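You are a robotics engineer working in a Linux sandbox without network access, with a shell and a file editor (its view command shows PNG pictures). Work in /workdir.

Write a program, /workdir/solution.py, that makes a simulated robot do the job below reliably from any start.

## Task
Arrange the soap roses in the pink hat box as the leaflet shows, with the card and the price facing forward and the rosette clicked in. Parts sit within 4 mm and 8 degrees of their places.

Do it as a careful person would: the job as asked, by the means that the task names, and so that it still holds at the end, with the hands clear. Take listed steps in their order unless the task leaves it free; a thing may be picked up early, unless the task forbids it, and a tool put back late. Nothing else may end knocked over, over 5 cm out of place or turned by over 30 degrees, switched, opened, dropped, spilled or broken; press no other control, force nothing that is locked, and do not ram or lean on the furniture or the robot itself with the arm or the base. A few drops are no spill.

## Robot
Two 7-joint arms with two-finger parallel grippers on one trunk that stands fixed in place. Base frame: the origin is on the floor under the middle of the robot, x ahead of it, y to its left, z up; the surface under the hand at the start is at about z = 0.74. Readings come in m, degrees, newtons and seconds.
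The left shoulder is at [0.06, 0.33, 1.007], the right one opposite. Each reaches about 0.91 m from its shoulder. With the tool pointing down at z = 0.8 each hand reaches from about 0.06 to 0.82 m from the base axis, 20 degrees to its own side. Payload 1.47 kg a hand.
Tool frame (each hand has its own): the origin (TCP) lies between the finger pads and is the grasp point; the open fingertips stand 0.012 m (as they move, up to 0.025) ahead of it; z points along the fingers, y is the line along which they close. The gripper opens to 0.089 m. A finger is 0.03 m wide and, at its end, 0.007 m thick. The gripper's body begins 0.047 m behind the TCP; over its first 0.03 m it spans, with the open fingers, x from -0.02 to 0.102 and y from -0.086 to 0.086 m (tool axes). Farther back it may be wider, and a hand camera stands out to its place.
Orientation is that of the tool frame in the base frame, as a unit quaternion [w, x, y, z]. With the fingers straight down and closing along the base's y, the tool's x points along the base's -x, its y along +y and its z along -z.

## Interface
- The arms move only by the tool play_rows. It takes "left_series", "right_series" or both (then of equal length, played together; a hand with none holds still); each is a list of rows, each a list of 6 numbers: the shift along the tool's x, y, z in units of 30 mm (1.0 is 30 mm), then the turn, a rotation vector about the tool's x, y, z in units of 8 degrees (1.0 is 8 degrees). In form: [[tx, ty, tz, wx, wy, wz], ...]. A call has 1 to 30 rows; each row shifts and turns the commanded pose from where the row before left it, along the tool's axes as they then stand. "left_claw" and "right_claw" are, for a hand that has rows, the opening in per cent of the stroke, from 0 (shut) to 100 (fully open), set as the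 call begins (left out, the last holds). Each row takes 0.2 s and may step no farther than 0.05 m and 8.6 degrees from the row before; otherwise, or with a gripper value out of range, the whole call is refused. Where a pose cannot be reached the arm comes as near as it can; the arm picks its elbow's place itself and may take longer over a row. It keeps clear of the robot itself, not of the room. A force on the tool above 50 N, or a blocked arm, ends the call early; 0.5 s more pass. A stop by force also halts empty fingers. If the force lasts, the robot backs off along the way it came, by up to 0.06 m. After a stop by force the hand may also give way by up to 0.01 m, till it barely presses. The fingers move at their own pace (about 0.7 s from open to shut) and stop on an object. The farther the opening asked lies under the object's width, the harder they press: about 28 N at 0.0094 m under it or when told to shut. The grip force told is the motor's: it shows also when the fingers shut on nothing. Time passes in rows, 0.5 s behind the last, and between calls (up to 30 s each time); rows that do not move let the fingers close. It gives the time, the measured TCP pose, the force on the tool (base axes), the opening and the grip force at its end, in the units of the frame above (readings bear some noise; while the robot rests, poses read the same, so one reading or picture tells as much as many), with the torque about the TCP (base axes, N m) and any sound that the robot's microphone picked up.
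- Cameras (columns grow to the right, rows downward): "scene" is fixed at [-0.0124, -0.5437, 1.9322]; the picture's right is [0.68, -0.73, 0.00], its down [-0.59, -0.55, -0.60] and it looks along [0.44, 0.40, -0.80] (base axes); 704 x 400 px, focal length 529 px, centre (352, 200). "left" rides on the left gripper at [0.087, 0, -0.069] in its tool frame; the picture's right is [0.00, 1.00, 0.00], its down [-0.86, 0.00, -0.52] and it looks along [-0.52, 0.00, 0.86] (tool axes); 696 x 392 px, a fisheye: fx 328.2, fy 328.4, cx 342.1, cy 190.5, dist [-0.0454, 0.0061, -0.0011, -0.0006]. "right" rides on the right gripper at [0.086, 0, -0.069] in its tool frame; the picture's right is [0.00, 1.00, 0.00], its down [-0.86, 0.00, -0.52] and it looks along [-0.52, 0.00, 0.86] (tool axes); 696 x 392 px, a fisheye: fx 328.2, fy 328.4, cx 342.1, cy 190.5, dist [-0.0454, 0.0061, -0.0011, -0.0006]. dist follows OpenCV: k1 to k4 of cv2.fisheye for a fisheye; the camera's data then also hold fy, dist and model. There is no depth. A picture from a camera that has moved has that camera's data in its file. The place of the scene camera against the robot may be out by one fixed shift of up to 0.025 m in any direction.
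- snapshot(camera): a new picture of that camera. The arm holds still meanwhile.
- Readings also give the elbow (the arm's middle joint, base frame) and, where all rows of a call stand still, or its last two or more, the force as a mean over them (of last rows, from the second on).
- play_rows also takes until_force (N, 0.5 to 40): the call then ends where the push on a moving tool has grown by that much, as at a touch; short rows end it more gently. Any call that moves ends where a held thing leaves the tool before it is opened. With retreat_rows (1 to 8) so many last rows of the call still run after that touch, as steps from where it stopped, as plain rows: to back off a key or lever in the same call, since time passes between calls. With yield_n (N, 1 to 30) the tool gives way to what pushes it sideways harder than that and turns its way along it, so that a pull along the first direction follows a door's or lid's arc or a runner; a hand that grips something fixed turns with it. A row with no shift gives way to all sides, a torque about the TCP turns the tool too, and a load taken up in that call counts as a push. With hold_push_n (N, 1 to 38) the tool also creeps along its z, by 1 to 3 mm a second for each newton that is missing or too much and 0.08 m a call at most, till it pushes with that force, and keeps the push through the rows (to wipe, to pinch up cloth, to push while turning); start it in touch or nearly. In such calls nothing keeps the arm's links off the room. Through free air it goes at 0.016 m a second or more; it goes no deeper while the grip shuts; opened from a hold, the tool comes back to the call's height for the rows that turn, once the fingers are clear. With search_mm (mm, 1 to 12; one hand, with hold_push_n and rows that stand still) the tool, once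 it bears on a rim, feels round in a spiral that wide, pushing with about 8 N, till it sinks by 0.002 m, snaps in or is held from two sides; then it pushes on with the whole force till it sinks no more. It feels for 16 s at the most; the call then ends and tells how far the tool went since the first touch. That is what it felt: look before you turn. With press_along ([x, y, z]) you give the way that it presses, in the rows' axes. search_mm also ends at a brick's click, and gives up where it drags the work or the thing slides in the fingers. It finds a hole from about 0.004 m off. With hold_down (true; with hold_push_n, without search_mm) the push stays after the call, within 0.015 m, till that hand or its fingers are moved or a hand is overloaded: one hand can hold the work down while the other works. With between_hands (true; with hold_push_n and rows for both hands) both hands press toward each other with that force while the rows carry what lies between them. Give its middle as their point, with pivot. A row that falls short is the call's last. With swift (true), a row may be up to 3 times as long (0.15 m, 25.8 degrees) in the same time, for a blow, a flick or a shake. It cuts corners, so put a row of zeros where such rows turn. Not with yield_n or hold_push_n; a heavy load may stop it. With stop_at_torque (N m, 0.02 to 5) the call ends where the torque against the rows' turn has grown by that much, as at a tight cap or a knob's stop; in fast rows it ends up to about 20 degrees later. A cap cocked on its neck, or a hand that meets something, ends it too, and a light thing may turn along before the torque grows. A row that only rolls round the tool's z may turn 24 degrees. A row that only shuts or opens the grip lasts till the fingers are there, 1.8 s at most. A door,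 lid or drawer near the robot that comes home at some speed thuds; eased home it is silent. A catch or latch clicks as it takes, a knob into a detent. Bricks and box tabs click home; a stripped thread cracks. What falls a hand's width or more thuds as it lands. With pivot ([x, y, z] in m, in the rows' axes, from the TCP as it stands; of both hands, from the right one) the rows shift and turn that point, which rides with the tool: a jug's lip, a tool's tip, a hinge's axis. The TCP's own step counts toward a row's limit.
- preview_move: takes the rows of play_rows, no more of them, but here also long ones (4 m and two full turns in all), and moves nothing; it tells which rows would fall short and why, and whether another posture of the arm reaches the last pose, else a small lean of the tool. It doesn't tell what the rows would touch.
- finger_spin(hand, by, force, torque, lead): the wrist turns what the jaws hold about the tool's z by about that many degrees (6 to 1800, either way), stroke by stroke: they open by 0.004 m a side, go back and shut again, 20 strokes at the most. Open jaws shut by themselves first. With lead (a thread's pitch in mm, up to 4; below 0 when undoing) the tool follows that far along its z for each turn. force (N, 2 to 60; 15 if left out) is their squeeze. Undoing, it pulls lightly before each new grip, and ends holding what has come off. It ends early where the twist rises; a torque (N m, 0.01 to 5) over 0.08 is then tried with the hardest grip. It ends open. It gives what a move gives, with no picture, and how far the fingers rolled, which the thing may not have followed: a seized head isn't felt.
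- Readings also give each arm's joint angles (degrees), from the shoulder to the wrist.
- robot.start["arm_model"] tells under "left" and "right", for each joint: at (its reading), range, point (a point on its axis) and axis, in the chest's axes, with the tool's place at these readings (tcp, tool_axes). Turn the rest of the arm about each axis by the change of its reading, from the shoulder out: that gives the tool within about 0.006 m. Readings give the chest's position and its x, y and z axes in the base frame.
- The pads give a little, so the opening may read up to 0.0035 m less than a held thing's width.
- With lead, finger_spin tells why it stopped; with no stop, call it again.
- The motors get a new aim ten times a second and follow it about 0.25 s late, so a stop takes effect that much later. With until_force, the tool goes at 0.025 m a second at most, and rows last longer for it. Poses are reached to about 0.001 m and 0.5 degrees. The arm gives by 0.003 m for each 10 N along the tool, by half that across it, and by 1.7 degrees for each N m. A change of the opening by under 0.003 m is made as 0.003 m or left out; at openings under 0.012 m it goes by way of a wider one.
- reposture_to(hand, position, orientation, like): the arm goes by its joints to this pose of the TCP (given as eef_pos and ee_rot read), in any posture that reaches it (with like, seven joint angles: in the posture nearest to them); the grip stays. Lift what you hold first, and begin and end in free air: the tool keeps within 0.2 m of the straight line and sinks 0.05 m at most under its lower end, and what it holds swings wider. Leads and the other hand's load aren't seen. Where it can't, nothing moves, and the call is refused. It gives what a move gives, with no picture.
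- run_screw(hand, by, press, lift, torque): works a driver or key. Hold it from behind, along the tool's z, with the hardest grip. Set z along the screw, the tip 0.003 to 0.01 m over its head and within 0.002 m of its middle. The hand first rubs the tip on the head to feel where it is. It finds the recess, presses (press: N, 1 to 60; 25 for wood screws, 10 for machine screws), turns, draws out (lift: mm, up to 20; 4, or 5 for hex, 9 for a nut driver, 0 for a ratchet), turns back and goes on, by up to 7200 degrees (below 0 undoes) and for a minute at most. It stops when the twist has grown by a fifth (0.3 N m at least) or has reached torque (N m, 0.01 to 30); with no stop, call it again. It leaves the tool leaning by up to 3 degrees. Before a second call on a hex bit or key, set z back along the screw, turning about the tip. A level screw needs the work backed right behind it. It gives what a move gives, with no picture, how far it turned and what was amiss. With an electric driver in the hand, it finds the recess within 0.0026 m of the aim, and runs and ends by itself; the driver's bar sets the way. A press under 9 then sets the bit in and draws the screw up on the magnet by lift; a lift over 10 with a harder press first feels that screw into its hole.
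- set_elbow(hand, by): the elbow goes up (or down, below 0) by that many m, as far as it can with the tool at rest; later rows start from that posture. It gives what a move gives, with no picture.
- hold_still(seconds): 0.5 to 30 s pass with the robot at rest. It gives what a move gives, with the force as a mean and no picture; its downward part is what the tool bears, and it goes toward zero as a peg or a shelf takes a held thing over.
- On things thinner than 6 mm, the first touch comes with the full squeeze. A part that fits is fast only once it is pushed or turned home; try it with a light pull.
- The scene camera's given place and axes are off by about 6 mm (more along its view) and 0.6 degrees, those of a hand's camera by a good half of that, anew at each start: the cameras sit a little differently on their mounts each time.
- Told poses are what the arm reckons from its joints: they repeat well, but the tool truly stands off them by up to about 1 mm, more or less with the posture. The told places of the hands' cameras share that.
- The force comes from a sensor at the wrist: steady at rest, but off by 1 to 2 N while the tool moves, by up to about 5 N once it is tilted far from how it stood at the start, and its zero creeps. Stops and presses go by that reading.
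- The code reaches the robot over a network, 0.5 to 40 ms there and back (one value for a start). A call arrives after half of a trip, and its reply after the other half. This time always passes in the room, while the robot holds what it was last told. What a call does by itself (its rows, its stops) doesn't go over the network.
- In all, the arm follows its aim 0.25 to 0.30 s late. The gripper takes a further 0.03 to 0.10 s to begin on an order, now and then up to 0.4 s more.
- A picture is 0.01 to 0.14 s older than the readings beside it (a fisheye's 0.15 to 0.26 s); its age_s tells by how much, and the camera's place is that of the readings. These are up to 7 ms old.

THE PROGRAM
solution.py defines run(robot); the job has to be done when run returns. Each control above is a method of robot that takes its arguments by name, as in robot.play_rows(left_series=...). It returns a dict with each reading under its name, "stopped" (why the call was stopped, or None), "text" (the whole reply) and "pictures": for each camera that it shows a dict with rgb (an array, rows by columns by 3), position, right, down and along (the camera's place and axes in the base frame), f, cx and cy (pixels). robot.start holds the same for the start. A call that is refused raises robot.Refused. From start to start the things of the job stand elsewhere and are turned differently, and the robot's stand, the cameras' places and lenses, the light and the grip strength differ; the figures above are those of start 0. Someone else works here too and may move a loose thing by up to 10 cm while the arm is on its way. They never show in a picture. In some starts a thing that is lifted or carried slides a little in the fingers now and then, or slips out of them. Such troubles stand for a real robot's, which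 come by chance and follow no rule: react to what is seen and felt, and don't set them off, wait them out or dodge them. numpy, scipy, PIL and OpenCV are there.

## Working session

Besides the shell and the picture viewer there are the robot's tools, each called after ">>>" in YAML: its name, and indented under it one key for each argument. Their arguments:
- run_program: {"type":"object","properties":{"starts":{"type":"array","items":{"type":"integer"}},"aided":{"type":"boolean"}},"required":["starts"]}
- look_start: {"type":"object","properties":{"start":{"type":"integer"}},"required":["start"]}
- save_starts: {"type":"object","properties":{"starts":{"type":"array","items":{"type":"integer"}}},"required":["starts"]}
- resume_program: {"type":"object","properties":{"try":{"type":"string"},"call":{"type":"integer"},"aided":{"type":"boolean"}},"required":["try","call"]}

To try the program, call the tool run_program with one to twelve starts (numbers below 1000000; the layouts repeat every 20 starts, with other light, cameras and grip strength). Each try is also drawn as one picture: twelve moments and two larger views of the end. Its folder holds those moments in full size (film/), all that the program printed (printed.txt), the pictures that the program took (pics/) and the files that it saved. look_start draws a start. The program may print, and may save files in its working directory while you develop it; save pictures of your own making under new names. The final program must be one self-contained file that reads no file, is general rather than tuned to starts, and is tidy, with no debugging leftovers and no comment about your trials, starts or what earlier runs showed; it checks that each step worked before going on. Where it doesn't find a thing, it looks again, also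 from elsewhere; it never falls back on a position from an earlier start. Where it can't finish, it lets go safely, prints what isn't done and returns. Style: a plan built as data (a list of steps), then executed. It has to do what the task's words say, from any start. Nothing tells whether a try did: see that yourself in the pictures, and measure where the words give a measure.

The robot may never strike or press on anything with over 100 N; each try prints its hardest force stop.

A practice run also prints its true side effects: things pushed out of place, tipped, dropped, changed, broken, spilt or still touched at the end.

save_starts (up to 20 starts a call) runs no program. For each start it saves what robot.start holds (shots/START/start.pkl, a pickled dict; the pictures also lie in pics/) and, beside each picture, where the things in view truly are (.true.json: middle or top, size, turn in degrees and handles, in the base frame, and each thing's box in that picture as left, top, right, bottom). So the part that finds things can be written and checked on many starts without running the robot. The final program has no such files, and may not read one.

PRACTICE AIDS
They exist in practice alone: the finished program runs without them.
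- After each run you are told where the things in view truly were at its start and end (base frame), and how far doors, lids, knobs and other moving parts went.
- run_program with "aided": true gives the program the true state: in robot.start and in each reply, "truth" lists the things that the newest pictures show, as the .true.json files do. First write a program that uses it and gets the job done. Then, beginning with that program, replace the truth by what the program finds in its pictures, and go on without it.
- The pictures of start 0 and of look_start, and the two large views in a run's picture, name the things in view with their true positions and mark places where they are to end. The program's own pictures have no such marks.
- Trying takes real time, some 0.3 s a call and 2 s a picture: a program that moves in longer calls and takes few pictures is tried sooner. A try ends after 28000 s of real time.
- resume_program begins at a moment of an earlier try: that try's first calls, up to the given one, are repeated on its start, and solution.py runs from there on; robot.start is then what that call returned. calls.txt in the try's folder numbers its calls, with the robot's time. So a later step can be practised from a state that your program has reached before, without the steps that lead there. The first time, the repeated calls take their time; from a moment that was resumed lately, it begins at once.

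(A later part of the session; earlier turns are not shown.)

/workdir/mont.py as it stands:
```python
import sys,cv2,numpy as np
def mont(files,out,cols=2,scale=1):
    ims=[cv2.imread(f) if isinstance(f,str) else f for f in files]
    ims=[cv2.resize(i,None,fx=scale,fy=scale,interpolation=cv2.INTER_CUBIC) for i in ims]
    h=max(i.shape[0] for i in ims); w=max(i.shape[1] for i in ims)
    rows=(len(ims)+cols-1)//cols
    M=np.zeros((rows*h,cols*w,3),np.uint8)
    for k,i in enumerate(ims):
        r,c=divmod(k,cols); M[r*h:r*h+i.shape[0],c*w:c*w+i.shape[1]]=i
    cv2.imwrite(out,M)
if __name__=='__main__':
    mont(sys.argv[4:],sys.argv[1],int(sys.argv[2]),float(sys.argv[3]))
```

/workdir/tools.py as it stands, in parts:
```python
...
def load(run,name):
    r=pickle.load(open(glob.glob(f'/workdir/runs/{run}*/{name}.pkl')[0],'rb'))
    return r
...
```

>>> run_program:
  starts: [20,21,22,23]
  aided: true

```text
start 20: the program ran to its end; ended at 85 s after 69 calls; force stops 0; side effects: none; picture: runs/012_start20/film.png
truly, at the start (base frame, m): pink hat box middle [0.616, 0.036, 0.781], turned -81.0 degrees; green foam riser middle [0.38, -0.041, 0.769], turned 19.0 degrees; pink soap rose middle [0.456, -0.395, 0.759], turned -27.0 degrees; cream soap rose middle [0.332, 0.179, 0.759], turned -52.0 degrees; pink soap rose middle [0.784, 0.373, 0.759], turned 36.0 degrees; cream soap rose middle [0.393, 0.387, 0.759], turned 89.0 degrees; pink soap rose middle [0.496, 0.207, 0.789], turned -91.0 degrees; cream soap rose middle [0.582, 0.447, 0.759], turned -171.0 degrees; pink soap rose middle [0.7, 0.337, 0.789], turned -91.0 degrees; cream soap rose middle [0.628, 0.203, 0.789], turned -91.0 degrees; pink soap rose middle [0.321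, -0.188, 0.759], turned 44.0 degrees; cream soap rose middle [0.407, 0.305, 0.756], turned 159.0 degrees; red soap rose middle [0.564, 0.273, 0.789], turned -91.0 degrees; red soap rose middle [0.564, 0.339, 0.789], turned -91.0 degrees; red soap rose middle [0.563, 0.205, 0.789], turned -91.0 degrees; red soap rose middle [0.683, 0.446, 0.759], turned 169.0 degrees
truly, at the end (base frame, m): pink hat box middle [0.616, 0.036, 0.781], turned -81.0 degrees; green foam riser middle [0.38, -0.041, 0.769], turned 19.0 degrees; pink soap rose middle [0.456, -0.395, 0.759], turned -27.0 degrees; cream soap rose middle [0.332, 0.179, 0.759], turned -52.0 degrees; pink soap rose middle [0.784, 0.373, 0.759], turned 36.0 degrees; cream soap rose middle [0.393, 0.387, 0.759], turned 89.0 degrees; pink soap rose middle [0.496, 0.207, 0.789], turned -91.0 degrees; cream soap rose middle [0.582, 0.447, 0.759], turned -171.0 degrees; pink soap rose middle [0.7, 0.337, 0.789], turned -91.0 degrees; cream soap rose middle [0.628, 0.203, 0.789], turned -91.0 degrees; pink soap rose middle [0.321, -0.188, 0.759], turned 44.0 degrees; cream soap rose middle [0.407, 0.305, 0.756], turned 159.0 degrees; red soap rose middle [0.564, 0.273, 0.789], turned -91.0 degrees; red soap rose middle [0.564, 0.339, 0.789], turned -91.0 degrees; red soap rose middle [0.563, 0.205, 0.789], turned -91.0 degrees; red soap rose middle [0.683, 0.446, 0.759], turned 169.0 degrees
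t 81.1 22

start 21: the program ran to its end; ended at 88 s after 69 calls; force stops 0; side effects: none; picture: runs/012_start21/film.png
truly, at the start (base frame, m): pink hat box middle [0.604, 0.021, 0.781], turned -100.0 degrees; green foam riser middle [0.58, -0.187, 0.777], turned -90.0 degrees; pink soap rose middle [0.667, -0.217, 0.761], turned 167.0 degrees; cream soap rose middle [0.404, 0.026, 0.759], turned -28.0 degrees; pink soap rose middle [0.699, 0.274, 0.789], turned -90.0 degrees; cream soap rose middle [0.361, 0.423, 0.759], turned -52.0 degrees; pink soap rose middle [0.5, 0.208, 0.789], turned -90.0 degrees; cream soap rose middle [0.632, 0.274, 0.789], turned -90.0 degrees; pink soap rose middle [0.364, 0.163, 0.759], turned -161.0 degrees; cream soap rose middle [0.371, 0.269, 0.759], turned 3.0 degrees; pink soap rose middle [0.759, -0.348, 0.759], turned 135.0 degrees; cream soap rose middle [0.792, 0.409, 0.759], turned -24.0 degrees; red soap rose middle [0.49, 0.471, 0.759], turned 124.0 degrees; red soap rose middle [0.565, 0.341, 0.789], turned -90.0 degrees; red soap rose middle [0.566, 0.208, 0.789], turned -90.0 degrees; red soap rose middle [0.701, 0.208, 0.789], turned -90.0 degrees
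truly, at the end (base frame, m): pink hat box middle [0.604, 0.021, 0.781], turned -100.0 degrees; green foam riser middle [0.58, -0.187, 0.777], turned -90.0 degrees; pink soap rose middle [0.667, -0.217, 0.761], turned 167.0 degrees; cream soap rose middle [0.404, 0.026, 0.759], turned -28.0 degrees; pink soap rose middle [0.699, 0.274, 0.789], turned -90.0 degrees; cream soap rose middle [0.361, 0.423, 0.759], turned -52.0 degrees; pink soap rose middle [0.5, 0.208, 0.789], turned -90.0 degrees; cream soap rose middle [0.632, 0.274, 0.789], turned -90.0 degrees; pink soap rose middle [0.364, 0.163, 0.759], turned -161.0 degrees; cream soap rose middle [0.371, 0.269, 0.759], turned 3.0 degrees; pink soap rose middle [0.759, -0.348, 0.759], turned 135.0 degrees; cream soap rose middle [0.792, 0.409, 0.759], turned -24.0 degrees; red soap rose middle [0.49, 0.471, 0.759], turned 124.0 degrees; red soap rose middle [0.565, 0.341, 0.789], turned -90.0 degrees; red soap rose middle [0.566, 0.208, 0.789], turned -90.0 degrees; red soap rose middle [0.701, 0.208, 0.789], turned -90.0 degrees
t 84.0 22

start 22: the program ran to its end; ended at 88 s after 69 calls; force stops 0; side effects: none; picture: runs/012_start22/film.png
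truly, at the start (base frame, m): pink hat box middle [0.603, -0.021, 0.781], turned -87.0 degrees; green foam riser middle [0.319, -0.169, 0.769], turned 101.0 degrees; pink soap rose middle [0.701, -0.198, 0.789], turned -90.0 degrees; cream soap rose middle [0.588, 0.411, 0.759], turned 72.0 degrees; pink soap rose middle [0.557, 0.377, 0.756], turned 42.0 degrees; cream soap rose middle [0.38, 0.373, 0.753], turned -71.0 degrees; pink soap rose middle [0.376, 0.154, 0.759], turned -24.0 degrees; cream soap rose middle [0.632, 0.224, 0.789], turned -90.0 degrees; pink soap rose middle [0.369, 0.259, 0.759], turned 133.0 degrees; cream soap rose middle [0.632, 0.156, 0.789], turned -90.0 degrees; pink soap rose middle [0.78, -0.284, 0.759], turned 47.0 degrees; cream soap rose middle [0.687, 0.392, 0.759], turned 31.0 degrees; red soap rose middle [0.567, 0.225, 0.789], turned -90.0 degrees; red soap rose middle [0.388, -0.013, 0.759], turned 106.0 degrees; red soap rose middle [0.566, 0.157, 0.789], turned -90.0 degrees; red soap rose middle [0.789, 0.305, 0.759], turned -89.0 degrees
truly, at the end (base frame, m): pink hat box middle [0.603, -0.021, 0.781], turned -87.0 degrees; green foam riser middle [0.319, -0.169, 0.769], turned 101.0 degrees; pink soap rose middle [0.701, -0.198, 0.789], turned -90.0 degrees; cream soap rose middle [0.588, 0.411, 0.759], turned 72.0 degrees; pink soap rose middle [0.557, 0.377, 0.756], turned 42.0 degrees; cream soap rose middle [0.38, 0.373, 0.753], turned -71.0 degrees; pink soap rose middle [0.376, 0.154, 0.759], turned -24.0 degrees; cream soap rose middle [0.632, 0.224, 0.789], turned -90.0 degrees; pink soap rose middle [0.369, 0.259, 0.759], turned 133.0 degrees; cream soap rose middle [0.632, 0.156, 0.789], turned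 -90.0 degrees; pink soap rose middle [0.78, -0.284, 0.759], turned 47.0 degrees; cream soap rose middle [0.687, 0.392, 0.759], turned 31.0 degrees; red soap rose middle [0.567, 0.225, 0.789], turned -90.0 degrees; red soap rose middle [0.388, -0.013, 0.759], turned 106.0 degrees; red soap rose middle [0.566, 0.157, 0.789], turned -90.0 degrees; red soap rose middle [0.789, 0.305, 0.759], turned -89.0 degrees
t 84.2 22

start 23: the program ran to its end; ended at 84 s after 69 calls; force stops 0; side effects: none; picture: runs/012_start23/film.png
truly, at the start (base frame, m): pink hat box middle [0.63, 0.039, 0.781], turned -79.0 degrees; green foam riser middle [0.568, -0.173, 0.777], turned -90.0 degrees; pink soap rose middle [0.553, -0.37, 0.759], turned -38.0 degrees; cream soap rose middle [0.5, 0.275, 0.789], turned -90.0 degrees; pink soap rose middle [0.699, 0.274, 0.789], turned -90.0 degrees; cream soap rose middle [0.374, 0.376, 0.759], turned 117.0 degrees; pink soap rose middle [0.379, 0.15, 0.759], turned -86.0 degrees; cream soap rose middle [0.791, 0.387, 0.759], turned 81.0 degrees; pink soap rose middle [0.64, 0.466, 0.759], turned 102.0 degrees; cream soap rose middle [0.632, 0.206, 0.789], turned -90.0 degrees; pink soap rose middle [0.443, -0.389, 0.759], turned -54.0 degrees; cream soap rose middle [0.633, 0.341, 0.789], turned -90.0 degrees; red soap rose middle [0.567, 0.275, 0.789], turned -90.0 degrees; red soap rose middle [0.508, 0.421, 0.759], turned 81.0 degrees; red soap rose middle [0.415, 0.015, 0.759], turned 55.0 degrees; red soap rose middle [0.701, 0.207, 0.789], turned -90.0 degrees
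truly, at the end (base frame, m): pink hat box middle [0.63, 0.039, 0.781], turned -79.0 degrees; green foam riser middle [0.568, -0.173, 0.777], turned -90.0 degrees; pink soap rose middle [0.553, -0.37, 0.759], turned -38.0 degrees; cream soap rose middle [0.5, 0.275, 0.789], turned -90.0 degrees; pink soap rose middle [0.699, 0.274, 0.789], turned -90.0 degrees; pink soap rose middle [0.379, 0.15, 0.759], turned -86.0 degrees; cream soap rose middle [0.791, 0.387, 0.759], turned 81.0 degrees; pink soap rose middle [0.64, 0.466, 0.759], turned 102.0 degrees; cream soap rose middle [0.632, 0.206, 0.789], turned -90.0 degrees; pink soap rose middle [0.443, -0.389, 0.759], turned -54.0 degrees; cream soap rose middle [0.633, 0.341, 0.789], turned -90.0 degrees; red soap rose middle [0.567, 0.275, 0.789], turned -90.0 degrees; red soap rose middle [0.508, 0.421, 0.759], turned 81.0 degrees; red soap rose middle [0.415, 0.015, 0.759], turned 55.0 degrees; red soap rose middle [0.701, 0.207, 0.789], turned -90.0 degrees; red soap rose middle [0.813, -0.26, 0.759], turned 8.0 degrees
t 80.1 22
```

```bash
cd /workdir && cat > dv.py <<'E'
import pickle,glob,cv2,numpy as np,os
from mont import mont
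np.set_printoptions(precision=4,suppress=True,linewidth=200)
def src(*names):
    return ''.join(open(f).read()+'\n\n' for f in sorted(glob.glob('/workdir/src/*.py')) if not names or os.path.basename(f)[:2] in names)
def log(s):
    return pickle.load(open(sorted(glob.glob(f'/workdir/runs/*_start{s}/log.pkl'))[-1],'rb'))
def bgr(rgb): return np.ascontiguousarray(rgb[:,:,::-1])
E
python3 - <<'E'
from dv import *
L=log(22); mont([bgr(v['pic']['rgb']) for v in L['views'] if v['tag']=='survey'],'v/a.png',3,0.85)
E
```

```text
(no output)
```

View /workdir/v/a.png

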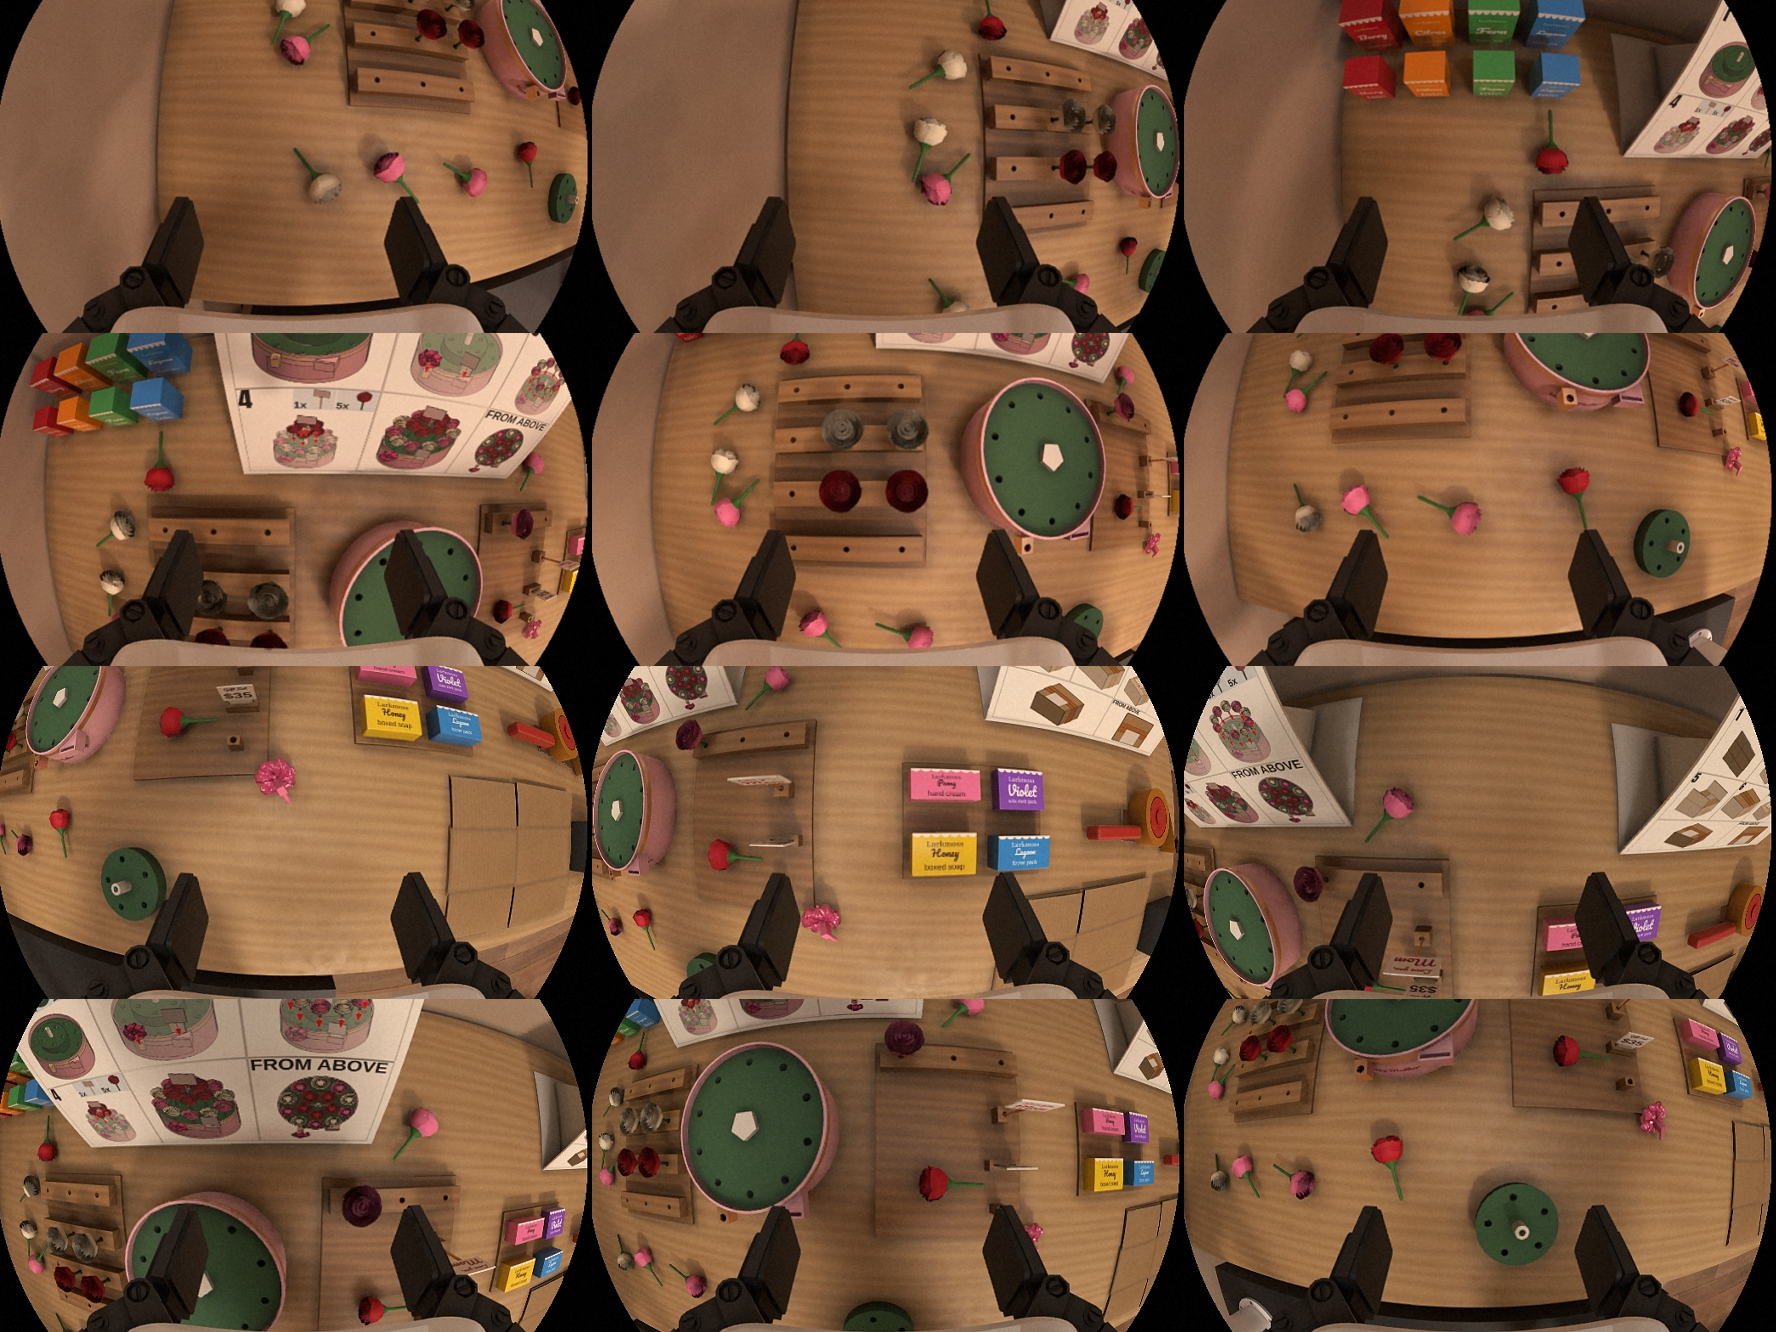

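>>> run_program:
  starts: [24,25,26,27,28,29,30,31]
  aided: true

```text
start 24: the program ran to its end; ended at 86 s after 69 calls; force stops 0; side effects: none; picture: runs/013_start24/film.png
truly, at the start (base frame, m): pink hat box middle [0.581, 0.042, 0.781], turned -86.0 degrees; green foam riser middle [0.393, -0.289, 0.769], turned -125.0 degrees; pink soap rose middle [0.404, -0.097, 0.759], turned -28.0 degrees; cream soap rose middle [0.324, 0.141, 0.759], turned -83.0 degrees; pink soap rose middle [0.644, 0.438, 0.759], turned 170.0 degrees; cream soap rose middle [0.5, 0.342, 0.789], turned -90.0 degrees; pink soap rose middle [0.41, 0.073, 0.759], turned -8.0 degrees; cream soap rose middle [0.556, 0.441, 0.759], turned -180.0 degrees; pink soap rose middle [0.792, 0.318, 0.759], turned 154.0 degrees; cream soap rose middle [0.632, 0.206, 0.789], turned -90.0 degrees; pink soap rose middle [0.632, -0.146, 0.767], turned 125.0 degrees; cream soap rose middle [0.633, 0.341, 0.789], turned -90.0 degrees; red soap rose middle [0.748, 0.429, 0.759], turned -50.0 degrees; red soap rose middle [0.565, 0.341, 0.789], turned -90.0 degrees; red soap rose middle [0.314, 0.24, 0.759], turned 75.0 degrees; red soap rose middle [0.459, 0.444, 0.759], turned -73.0 degrees
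truly, at the end (base frame, m): pink hat box middle [0.581, 0.042, 0.781], turned -86.0 degrees; green foam riser middle [0.393, -0.289, 0.769], turned -125.0 degrees; pink soap rose middle [0.404, -0.097, 0.759], turned -28.0 degrees; cream soap rose middle [0.324, 0.141, 0.759], turned -83.0 degrees; pink soap rose middle [0.644, 0.438, 0.759], turned 170.0 degrees; cream soap rose middle [0.5, 0.342, 0.789], turned -90.0 degrees; pink soap rose middle [0.41, 0.073, 0.759], turned -8.0 degrees; cream soap rose middle [0.556, 0.441, 0.759], turned -180.0 degrees; pink soap rose middle [0.792, 0.318, 0.759], turned 154.0 degrees; cream soap rose middle [0.632, 0.206, 0.789], turned -90.0 degrees; pink soap rose middle [0.632, -0.146, 0.767], turned 125.0 degrees; cream soap rose middle [0.633, 0.341, 0.789], turned -90.0 degrees; red soap rose middle [0.748, 0.429, 0.759], turned -50.0 degrees; red soap rose middle [0.565, 0.341, 0.789], turned -90.0 degrees; red soap rose middle [0.314, 0.24, 0.759], turned 75.0 degrees; red soap rose middle [0.459, 0.444, 0.759], turned -73.0 degrees
t 81.8 22

start 25: the program ran to its end; ended at 88 s after 69 calls; force stops 0; side effects: none; picture: runs/013_start25/film.png
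truly, at the start (base frame, m): pink hat box middle [0.574, -0.02, 0.781], turned -91.0 degrees; green foam riser middle [0.624, -0.232, 0.777], turned 5.0 degrees; pink soap rose middle [0.767, -0.277, 0.759], turned 60.0 degrees; cream soap rose middle [0.352, -0.11, 0.759], turned -72.0 degrees; pink soap rose middle [0.699, 0.224, 0.789], turned -90.0 degrees; cream soap rose middle [0.661, 0.385, 0.759], turned 103.0 degrees; pink soap rose middle [0.771, 0.371, 0.759], turned 113.0 degrees; cream soap rose middle [0.437, 0.285, 0.753], turned 78.0 degrees; pink soap rose middle [0.56, 0.372, 0.759], turned 86.0 degrees; cream soap rose middle [0.391, -0.02, 0.759], turned -146.0 degrees; pink soap rose middle [0.809, -0.404, 0.759], turned -32.0 degrees; cream soap rose middle [0.633, 0.292, 0.789], turned -90.0 degrees; red soap rose middle [0.441, 0.412, 0.759], turned 140.0 degrees; red soap rose middle [0.78, 0.28, 0.759], turned 30.0 degrees; red soap rose middle [0.325, 0.112, 0.759], turned -25.0 degrees; red soap rose middle [0.38, 0.219, 0.759], turned -134.0 degrees
truly, at the end (base frame, m): pink hat box middle [0.574, -0.02, 0.781], turned -91.0 degrees; green foam riser middle [0.624, -0.232, 0.777], turned 5.0 degrees; pink soap rose middle [0.767, -0.277, 0.759], turned 60.0 degrees; cream soap rose middle [0.352, -0.11, 0.759], turned -72.0 degrees; pink soap rose middle [0.699, 0.224, 0.789], turned -90.0 degrees; pink soap rose middle [0.771, 0.371, 0.759], turned 113.0 degrees; cream soap rose middle [0.437, 0.285, 0.753], turned 78.0 degrees; pink soap rose middle [0.56, 0.372, 0.759], turned 86.0 degrees; cream soap rose middle [0.391, -0.02, 0.759], turned -146.0 degrees; pink soap rose middle [0.809, -0.404, 0.759], turned -32.0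 degrees; cream soap rose middle [0.633, 0.292, 0.789], turned -90.0 degrees; red soap rose middle [0.78, 0.28, 0.759], turned 30.0 degrees; red soap rose middle [0.325, 0.112, 0.759], turned -25.0 degrees; red soap rose middle [0.38, 0.219, 0.759], turned -134.0 degrees; red soap rose middle [0.572, -0.412, 0.759], turned 62.0 degrees; greeting card pick middle [0.627, -0.332, 0.805], turned -90.0 degrees
t 83.9 22

start 26: the program ran to its end; ended at 87 s after 69 calls; force stops 0; side effects: none; picture: runs/013_start26/film.png
truly, at the start (base frame, m): pink hat box middle [0.406, -0.007, 0.781], turned 78.0 degrees; green foam riser middle [0.399, -0.375, 0.769], turned -166.0 degrees; pink soap rose middle [0.534, -0.212, 0.767], turned 82.0 degrees; cream soap rose middle [0.339, 0.21, 0.759], turned 163.0 degrees; pink soap rose middle [0.699, 0.224, 0.789], turned -90.0 degrees; cream soap rose middle [0.788, 0.237, 0.759], turned -125.0 degrees; pink soap rose middle [0.648, 0.051, 0.759], turned 55.0 degrees; cream soap rose middle [0.572, 0.379, 0.759], turned -176.0 degrees; pink soap rose middle [0.792, 0.335, 0.759], turned -84.0 degrees; cream soap rose middle [0.632, 0.156, 0.789], turned -90.0 degrees; pink soap rose middle [0.568, -0.41, 0.759], turned 21.0 degrees; cream soap rose middle [0.673, 0.372, 0.759], turned 122.0 degrees; red soap rose middle [0.391, 0.32, 0.759], turned -39.0 degrees; red soap rose middle [0.494, 0.421, 0.759], turned -153.0 degrees; red soap rose middle [0.643, -0.07, 0.759], turned -143.0 degrees; red soap rose middle [0.701, 0.157, 0.789], turned -90.0 degrees
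truly, at the end (base frame, m): pink hat box middle [0.406, -0.007, 0.781], turned 78.0 degrees; green foam riser middle [0.399, -0.375, 0.769], turned -166.0 degrees; pink soap rose middle [0.534, -0.212, 0.767], turned 82.0 degrees; cream soap rose middle [0.339, 0.21, 0.759], turned 163.0 degrees; pink soap rose middle [0.699, 0.224, 0.789], turned -90.0 degrees; cream soap rose middle [0.788, 0.237, 0.759], turned -125.0 degrees; pink soap rose middle [0.648, 0.051, 0.759], turned 55.0 degrees; cream soap rose middle [0.572, 0.379, 0.759], turned -176.0 degrees; pink soap rose middle [0.792, 0.335, 0.759], turned -84.0 degrees; cream soap rose middle [0.632, 0.156, 0.789], turned -90.0 degrees; pink soap rose middle [0.568, -0.41, 0.759], turned 21.0 degrees; cream soap rose middle [0.673, 0.372, 0.759], turned 122.0 degrees; red soap rose middle [0.391, 0.32, 0.759], turned -39.0 degrees; red soap rose middle [0.494, 0.421, 0.759], turned -153.0 degrees; red soap rose middle [0.643, -0.07, 0.759], turned -143.0 degrees; red soap rose middle [0.701, 0.157, 0.789], turned -90.0 degrees
t 83.3 22

start 27: the program ran to its end; ended at 84 s after 69 calls; force stops 0; side effects: none; picture: runs/013_start27/film.png
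truly, at the start (base frame, m): pink hat box middle [0.611, 0.045, 0.781], turned -89.0 degrees; green foam riser middle [0.436, -0.13, 0.777], turned -92.0 degrees; pink soap rose middle [0.742, -0.35, 0.759], turned -75.0 degrees; cream soap rose middle [0.494, 0.263, 0.789], turned -90.0 degrees; pink soap rose middle [0.693, 0.263, 0.789], turned -90.0 degrees; cream soap rose middle [0.303, 0.069, 0.759], turned 93.0 degrees; pink soap rose middle [0.302, 0.212, 0.759], turned 150.0 degrees; cream soap rose middle [0.698, 0.472, 0.759], turned 61.0 degrees; pink soap rose middle [0.783, 0.286, 0.759], turned -173.0 degrees; cream soap rose middle [0.627, 0.196, 0.789], turned -90.0 degrees; pink soap rose middle [0.496, -0.368, 0.759], turned 43.0 degrees; cream soap rose middle [0.576, 0.421, 0.759], turned -148.0 degrees; red soap rose middle [0.561, 0.264, 0.789], turned -90.0 degrees; red soap rose middle [0.479, 0.408, 0.759], turned 93.0 degrees; red soap rose middle [0.428, 0.065, 0.759], turned 36.0 degrees; red soap rose middle [0.756, 0.375, 0.759], turned 147.0 degrees
truly, at the end (base frame, m): pink hat box middle [0.611, 0.045, 0.781], turned -89.0 degrees; green foam riser middle [0.436, -0.13, 0.777], turned -92.0 degrees; pink soap rose middle [0.742, -0.35, 0.759], turned -75.0 degrees; cream soap rose middle [0.494, 0.263, 0.789], turned -90.0 degrees; pink soap rose middle [0.693, 0.263, 0.789], turned -90.0 degrees; cream soap rose middle [0.303, 0.069, 0.759], turned 93.0 degrees; pink soap rose middle [0.302, 0.212, 0.759], turned 150.0 degrees; pink soap rose middle [0.783, 0.286, 0.759], turned -173.0 degrees; cream soap rose middle [0.627, 0.196, 0.789], turned -90.0 degrees; pink soap rose middle [0.496, -0.368, 0.759], turned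 43.0 degrees; red soap rose middle [0.561, 0.264, 0.789], turned -90.0 degrees; red soap rose middle [0.428, 0.065, 0.759], turned 36.0 degrees; red soap rose middle [0.831, -0.237, 0.759], turned 61.0 degrees; greeting card pick middle [0.545, -0.243, 0.805], turned -88.0 degrees; hat box price card middle [0.48, -0.243, 0.783], turned -88.0 degrees; pink rosette middle [0.545, -0.151, 0.767], turned -9.0 degrees
t 79.7 22

start 28: the program ran to its end; ended at 85 s after 69 calls; force stops 0; side effects: none; picture: runs/013_start28/film.png
truly, at the start (base frame, m): pink hat box middle [0.602, 0.046, 0.781], turned -97.0 degrees; green foam riser middle [0.567, -0.157, 0.777], turned -90.0 degrees; pink soap rose middle [0.535, -0.371, 0.759], turned 57.0 degrees; cream soap rose middle [0.797, 0.372, 0.759], turned 104.0 degrees; pink soap rose middle [0.384, 0.391, 0.759], turned 124.0 degrees; cream soap rose middle [0.5, 0.342, 0.789], turned -90.0 degrees; pink soap rose middle [0.412, -0.075, 0.759], turned -12.0 degrees; cream soap rose middle [0.532, 0.47, 0.759], turned -20.0 degrees; pink soap rose middle [0.652, 0.426, 0.759], turned -101.0 degrees; cream soap rose middle [0.632, 0.206, 0.789], turned -90.0 degrees; pink soap rose middle [0.315, -0.091, 0.759], turned -7.0 degrees; cream soap rose middle [0.804, 0.274, 0.759], turned -54.0 degrees; red soap rose middle [0.567, 0.275, 0.789], turned -90.0 degrees; red soap rose middle [0.565, 0.341, 0.789], turned -90.0 degrees; red soap rose middle [0.338, 0.228, 0.759], turned -97.0 degrees; red soap rose middle [0.701, 0.207, 0.789], turned -90.0 degrees
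truly, at the end (base frame, m): pink hat box middle [0.602, 0.046, 0.781], turned -97.0 degrees; green foam riser middle [0.567, -0.157, 0.777], turned -90.0 degrees; pink soap rose middle [0.535, -0.371, 0.759], turned 57.0 degrees; cream soap rose middle [0.797, 0.372, 0.759], turned 104.0 degrees; pink soap rose middle [0.384, 0.391, 0.759], turned 124.0 degrees; cream soap rose middle [0.5, 0.342, 0.789], turned -90.0 degrees; pink soap rose middle [0.412, -0.075, 0.759], turned -12.0 degrees; cream soap rose middle [0.532, 0.47, 0.759], turned -20.0 degrees; pink soap rose middle [0.652, 0.426, 0.759], turned -101.0 degrees; cream soap rose middle [0.632, 0.206, 0.789], turned -90.0 degrees; pink soap rose middle [0.315, -0.091, 0.759], turned -7.0 degrees; cream soap rose middle [0.804, 0.274, 0.759], turned -54.0 degrees; red soap rose middle [0.567, 0.275, 0.789], turned -90.0 degrees; red soap rose middle [0.565, 0.341, 0.789], turned -90.0 degrees; red soap rose middle [0.338, 0.228, 0.759], turned -97.0 degrees; red soap rose middle [0.701, 0.207, 0.789], turned -90.0 degrees
t 81.1 22

start 29: the program ran to its end; ended at 85 s after 69 calls; force stops 0; side effects: none; picture: runs/013_start29/film.png
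truly, at the start (base frame, m): pink hat box middle [0.593, -0.02, 0.781], turned -85.0 degrees; green foam riser middle [0.449, -0.206, 0.776], turned -76.0 degrees; pink soap rose middle [0.523, -0.427, 0.759], turned 126.0 degrees; cream soap rose middle [0.499, 0.225, 0.789], turned -90.0 degrees; pink soap rose middle [0.783, 0.375, 0.759], turned 73.0 degrees; cream soap rose middle [0.439, 0.357, 0.753], turned 94.0 degrees; pink soap rose middle [0.377, -0.012, 0.759], turned -143.0 degrees; cream soap rose middle [0.555, 0.393, 0.756], turned 58.0 degrees; pink soap rose middle [0.802, 0.213, 0.759], turned 37.0 degrees; cream soap rose middle [0.632, 0.157, 0.789], turned -90.0 degrees; pink soap rose middle [0.826, -0.372, 0.759], turned -113.0 degrees; cream soap rose middle [0.686, 0.384, 0.759], turned -8.0 degrees; red soap rose middle [0.39, 0.079, 0.759], turned 133.0 degrees; red soap rose middle [0.397, 0.247, 0.759], turned 18.0 degrees; red soap rose middle [0.412, -0.106, 0.759], turned 90.0 degrees; red soap rose middle [0.701, 0.158, 0.789], turned -90.0 degrees
truly, at the end (base frame, m): pink hat box middle [0.593, -0.02, 0.781], turned -85.0 degrees; green foam riser middle [0.449, -0.206, 0.776], turned -76.0 degrees; pink soap rose middle [0.523, -0.427, 0.759], turned 126.0 degrees; cream soap rose middle [0.499, 0.225, 0.789], turned -90.0 degrees; pink soap rose middle [0.783, 0.375, 0.759], turned 73.0 degrees; cream soap rose middle [0.439, 0.357, 0.753], turned 94.0 degrees; pink soap rose middle [0.377, -0.012, 0.759], turned -143.0 degrees; cream soap rose middle [0.555, 0.393, 0.756], turned 58.0 degrees; pink soap rose middle [0.802, 0.213, 0.759], turned 37.0 degrees; cream soap rose middle [0.632, 0.157, 0.789], turned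 -90.0 degrees; pink soap rose middle [0.826, -0.372, 0.759], turned -113.0 degrees; cream soap rose middle [0.686, 0.384, 0.759], turned -8.0 degrees; red soap rose middle [0.39, 0.079, 0.759], turned 133.0 degrees; red soap rose middle [0.397, 0.247, 0.759], turned 18.0 degrees; red soap rose middle [0.412, -0.106, 0.759], turned 90.0 degrees; red soap rose middle [0.701, 0.158, 0.789], turned -90.0 degrees
t 81.4 22

start 30: the program ran to its end; ended at 87 s after 69 calls; force stops 0; side effects: none; picture: runs/013_start30/film.png
truly, at the start (base frame, m): pink hat box middle [0.615, 0.015, 0.781], turned -86.0 degrees; green foam riser middle [0.495, -0.175, 0.777], turned -10.0 degrees; pink soap rose middle [0.677, -0.366, 0.759], turned -145.0 degrees; cream soap rose middle [0.442, -0.036, 0.759], turned -49.0 degrees; pink soap rose middle [0.788, 0.288, 0.753], turned -26.0 degrees; cream soap rose middle [0.632, 0.426, 0.759], turned -146.0 degrees; pink soap rose middle [0.343, 0.287, 0.759], turned -160.0 degrees; cream soap rose middle [0.789, 0.359, 0.759], turned -157.0 degrees; pink soap rose middle [0.701, 0.325, 0.789], turned -93.0 degrees; cream soap rose middle [0.624, 0.194, 0.789], turned -93.0 degrees; pink soap rose middle [0.529, -0.373, 0.759], turned -94.0 degrees; cream soap rose middle [0.634, 0.328, 0.789], turned -93.0 degrees; red soap rose middle [0.563, 0.266, 0.789], turned -93.0 degrees; red soap rose middle [0.538, 0.467, 0.759], turned -28.0 degrees; red soap rose middle [0.39, 0.102, 0.759], turned 16.0 degrees; red soap rose middle [0.693, 0.191, 0.789], turned -93.0 degrees
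truly, at the end (base frame, m): pink hat box middle [0.615, 0.015, 0.781], turned -86.0 degrees; green foam riser middle [0.495, -0.175, 0.777], turned -10.0 degrees; pink soap rose middle [0.677, -0.366, 0.759], turned -145.0 degrees; cream soap rose middle [0.442, -0.036, 0.759], turned -49.0 degrees; pink soap rose middle [0.788, 0.288, 0.753], turned -26.0 degrees; pink soap rose middle [0.343, 0.287, 0.759], turned -160.0 degrees; cream soap rose middle [0.789, 0.359, 0.759], turned -157.0 degrees; pink soap rose middle [0.701, 0.325, 0.789], turned -93.0 degrees; cream soap rose middle [0.624, 0.194, 0.789], turned -93.0 degrees; pink soap rose middle [0.529, -0.373, 0.759], turned -94.0 degrees; cream soap rose middle [0.634, 0.328, 0.789], turned -93.0 degrees; red soap rose middle [0.563, 0.266, 0.789], turned -93.0 degrees; red soap rose middle [0.538, 0.467, 0.759], turned -28.0 degrees; red soap rose middle [0.39, 0.102, 0.759], turned 16.0 degrees; red soap rose middle [0.693, 0.191, 0.789], turned -93.0 degrees; red soap rose middle [0.606, -0.153, 0.767], turned 130.0 degrees
t 83.2 22

start 31: the program ran to its end; ended at 84 s after 69 calls; force stops 0; side effects: none; picture: runs/013_start31/film.png
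truly, at the start (base frame, m): pink hat box middle [0.622, 0.045, 0.781], turned -93.0 degrees; green foam riser middle [0.416, 0.034, 0.769], turned 97.0 degrees; pink soap rose middle [0.529, -0.146, 0.767], turned -148.0 degrees; cream soap rose middle [0.318, 0.153, 0.759], turned 134.0 degrees; pink soap rose middle [0.8, 0.307, 0.759], turned -134.0 degrees; cream soap rose middle [0.68, 0.446, 0.759], turned -148.0 degrees; pink soap rose middle [0.395, -0.125, 0.759], turned 79.0 degrees; cream soap rose middle [0.398, 0.298, 0.759], turned 98.0 degrees; pink soap rose middle [0.701, 0.342, 0.789], turned -90.0 degrees; cream soap rose middle [0.632, 0.207, 0.789], turned -90.0 degrees; pink soap rose middle [0.664, -0.369, 0.759], turned -146.0 degrees; cream soap rose middle [0.406, 0.164, 0.759], turned -177.0 degrees; red soap rose middle [0.566, 0.275, 0.789], turned -90.0 degrees; red soap rose middle [0.455, 0.413, 0.759], turned -103.0 degrees; red soap rose middle [0.556, 0.421, 0.759], turned -156.0 degrees; red soap rose middle [0.701, 0.208, 0.789], turned -90.0 degrees
truly, at the end (base frame, m): pink hat box middle [0.622, 0.045, 0.781], turned -93.0 degrees; green foam riser middle [0.416, 0.034, 0.769], turned 97.0 degrees; pink soap rose middle [0.529, -0.146, 0.767], turned -148.0 degrees; cream soap rose middle [0.318, 0.153, 0.759], turned 134.0 degrees; pink soap rose middle [0.8, 0.307, 0.759], turned -134.0 degrees; cream soap rose middle [0.68, 0.446, 0.759], turned -148.0 degrees; pink soap rose middle [0.395, -0.125, 0.759], turned 79.0 degrees; cream soap rose middle [0.398, 0.298, 0.759], turned 98.0 degrees; pink soap rose middle [0.701, 0.342, 0.789], turned -90.0 degrees; cream soap rose middle [0.632, 0.207, 0.789], turned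 -90.0 degrees; pink soap rose middle [0.664, -0.369, 0.759], turned -146.0 degrees; cream soap rose middle [0.406, 0.164, 0.759], turned -177.0 degrees; red soap rose middle [0.566, 0.275, 0.789], turned -90.0 degrees; red soap rose middle [0.701, 0.208, 0.789], turned -90.0 degrees; red soap rose middle [0.785, -0.308, 0.759], turned -157.0 degrees; greeting card pick middle [0.627, -0.282, 0.805], turned -90.0 degrees
t 80.5 22
```

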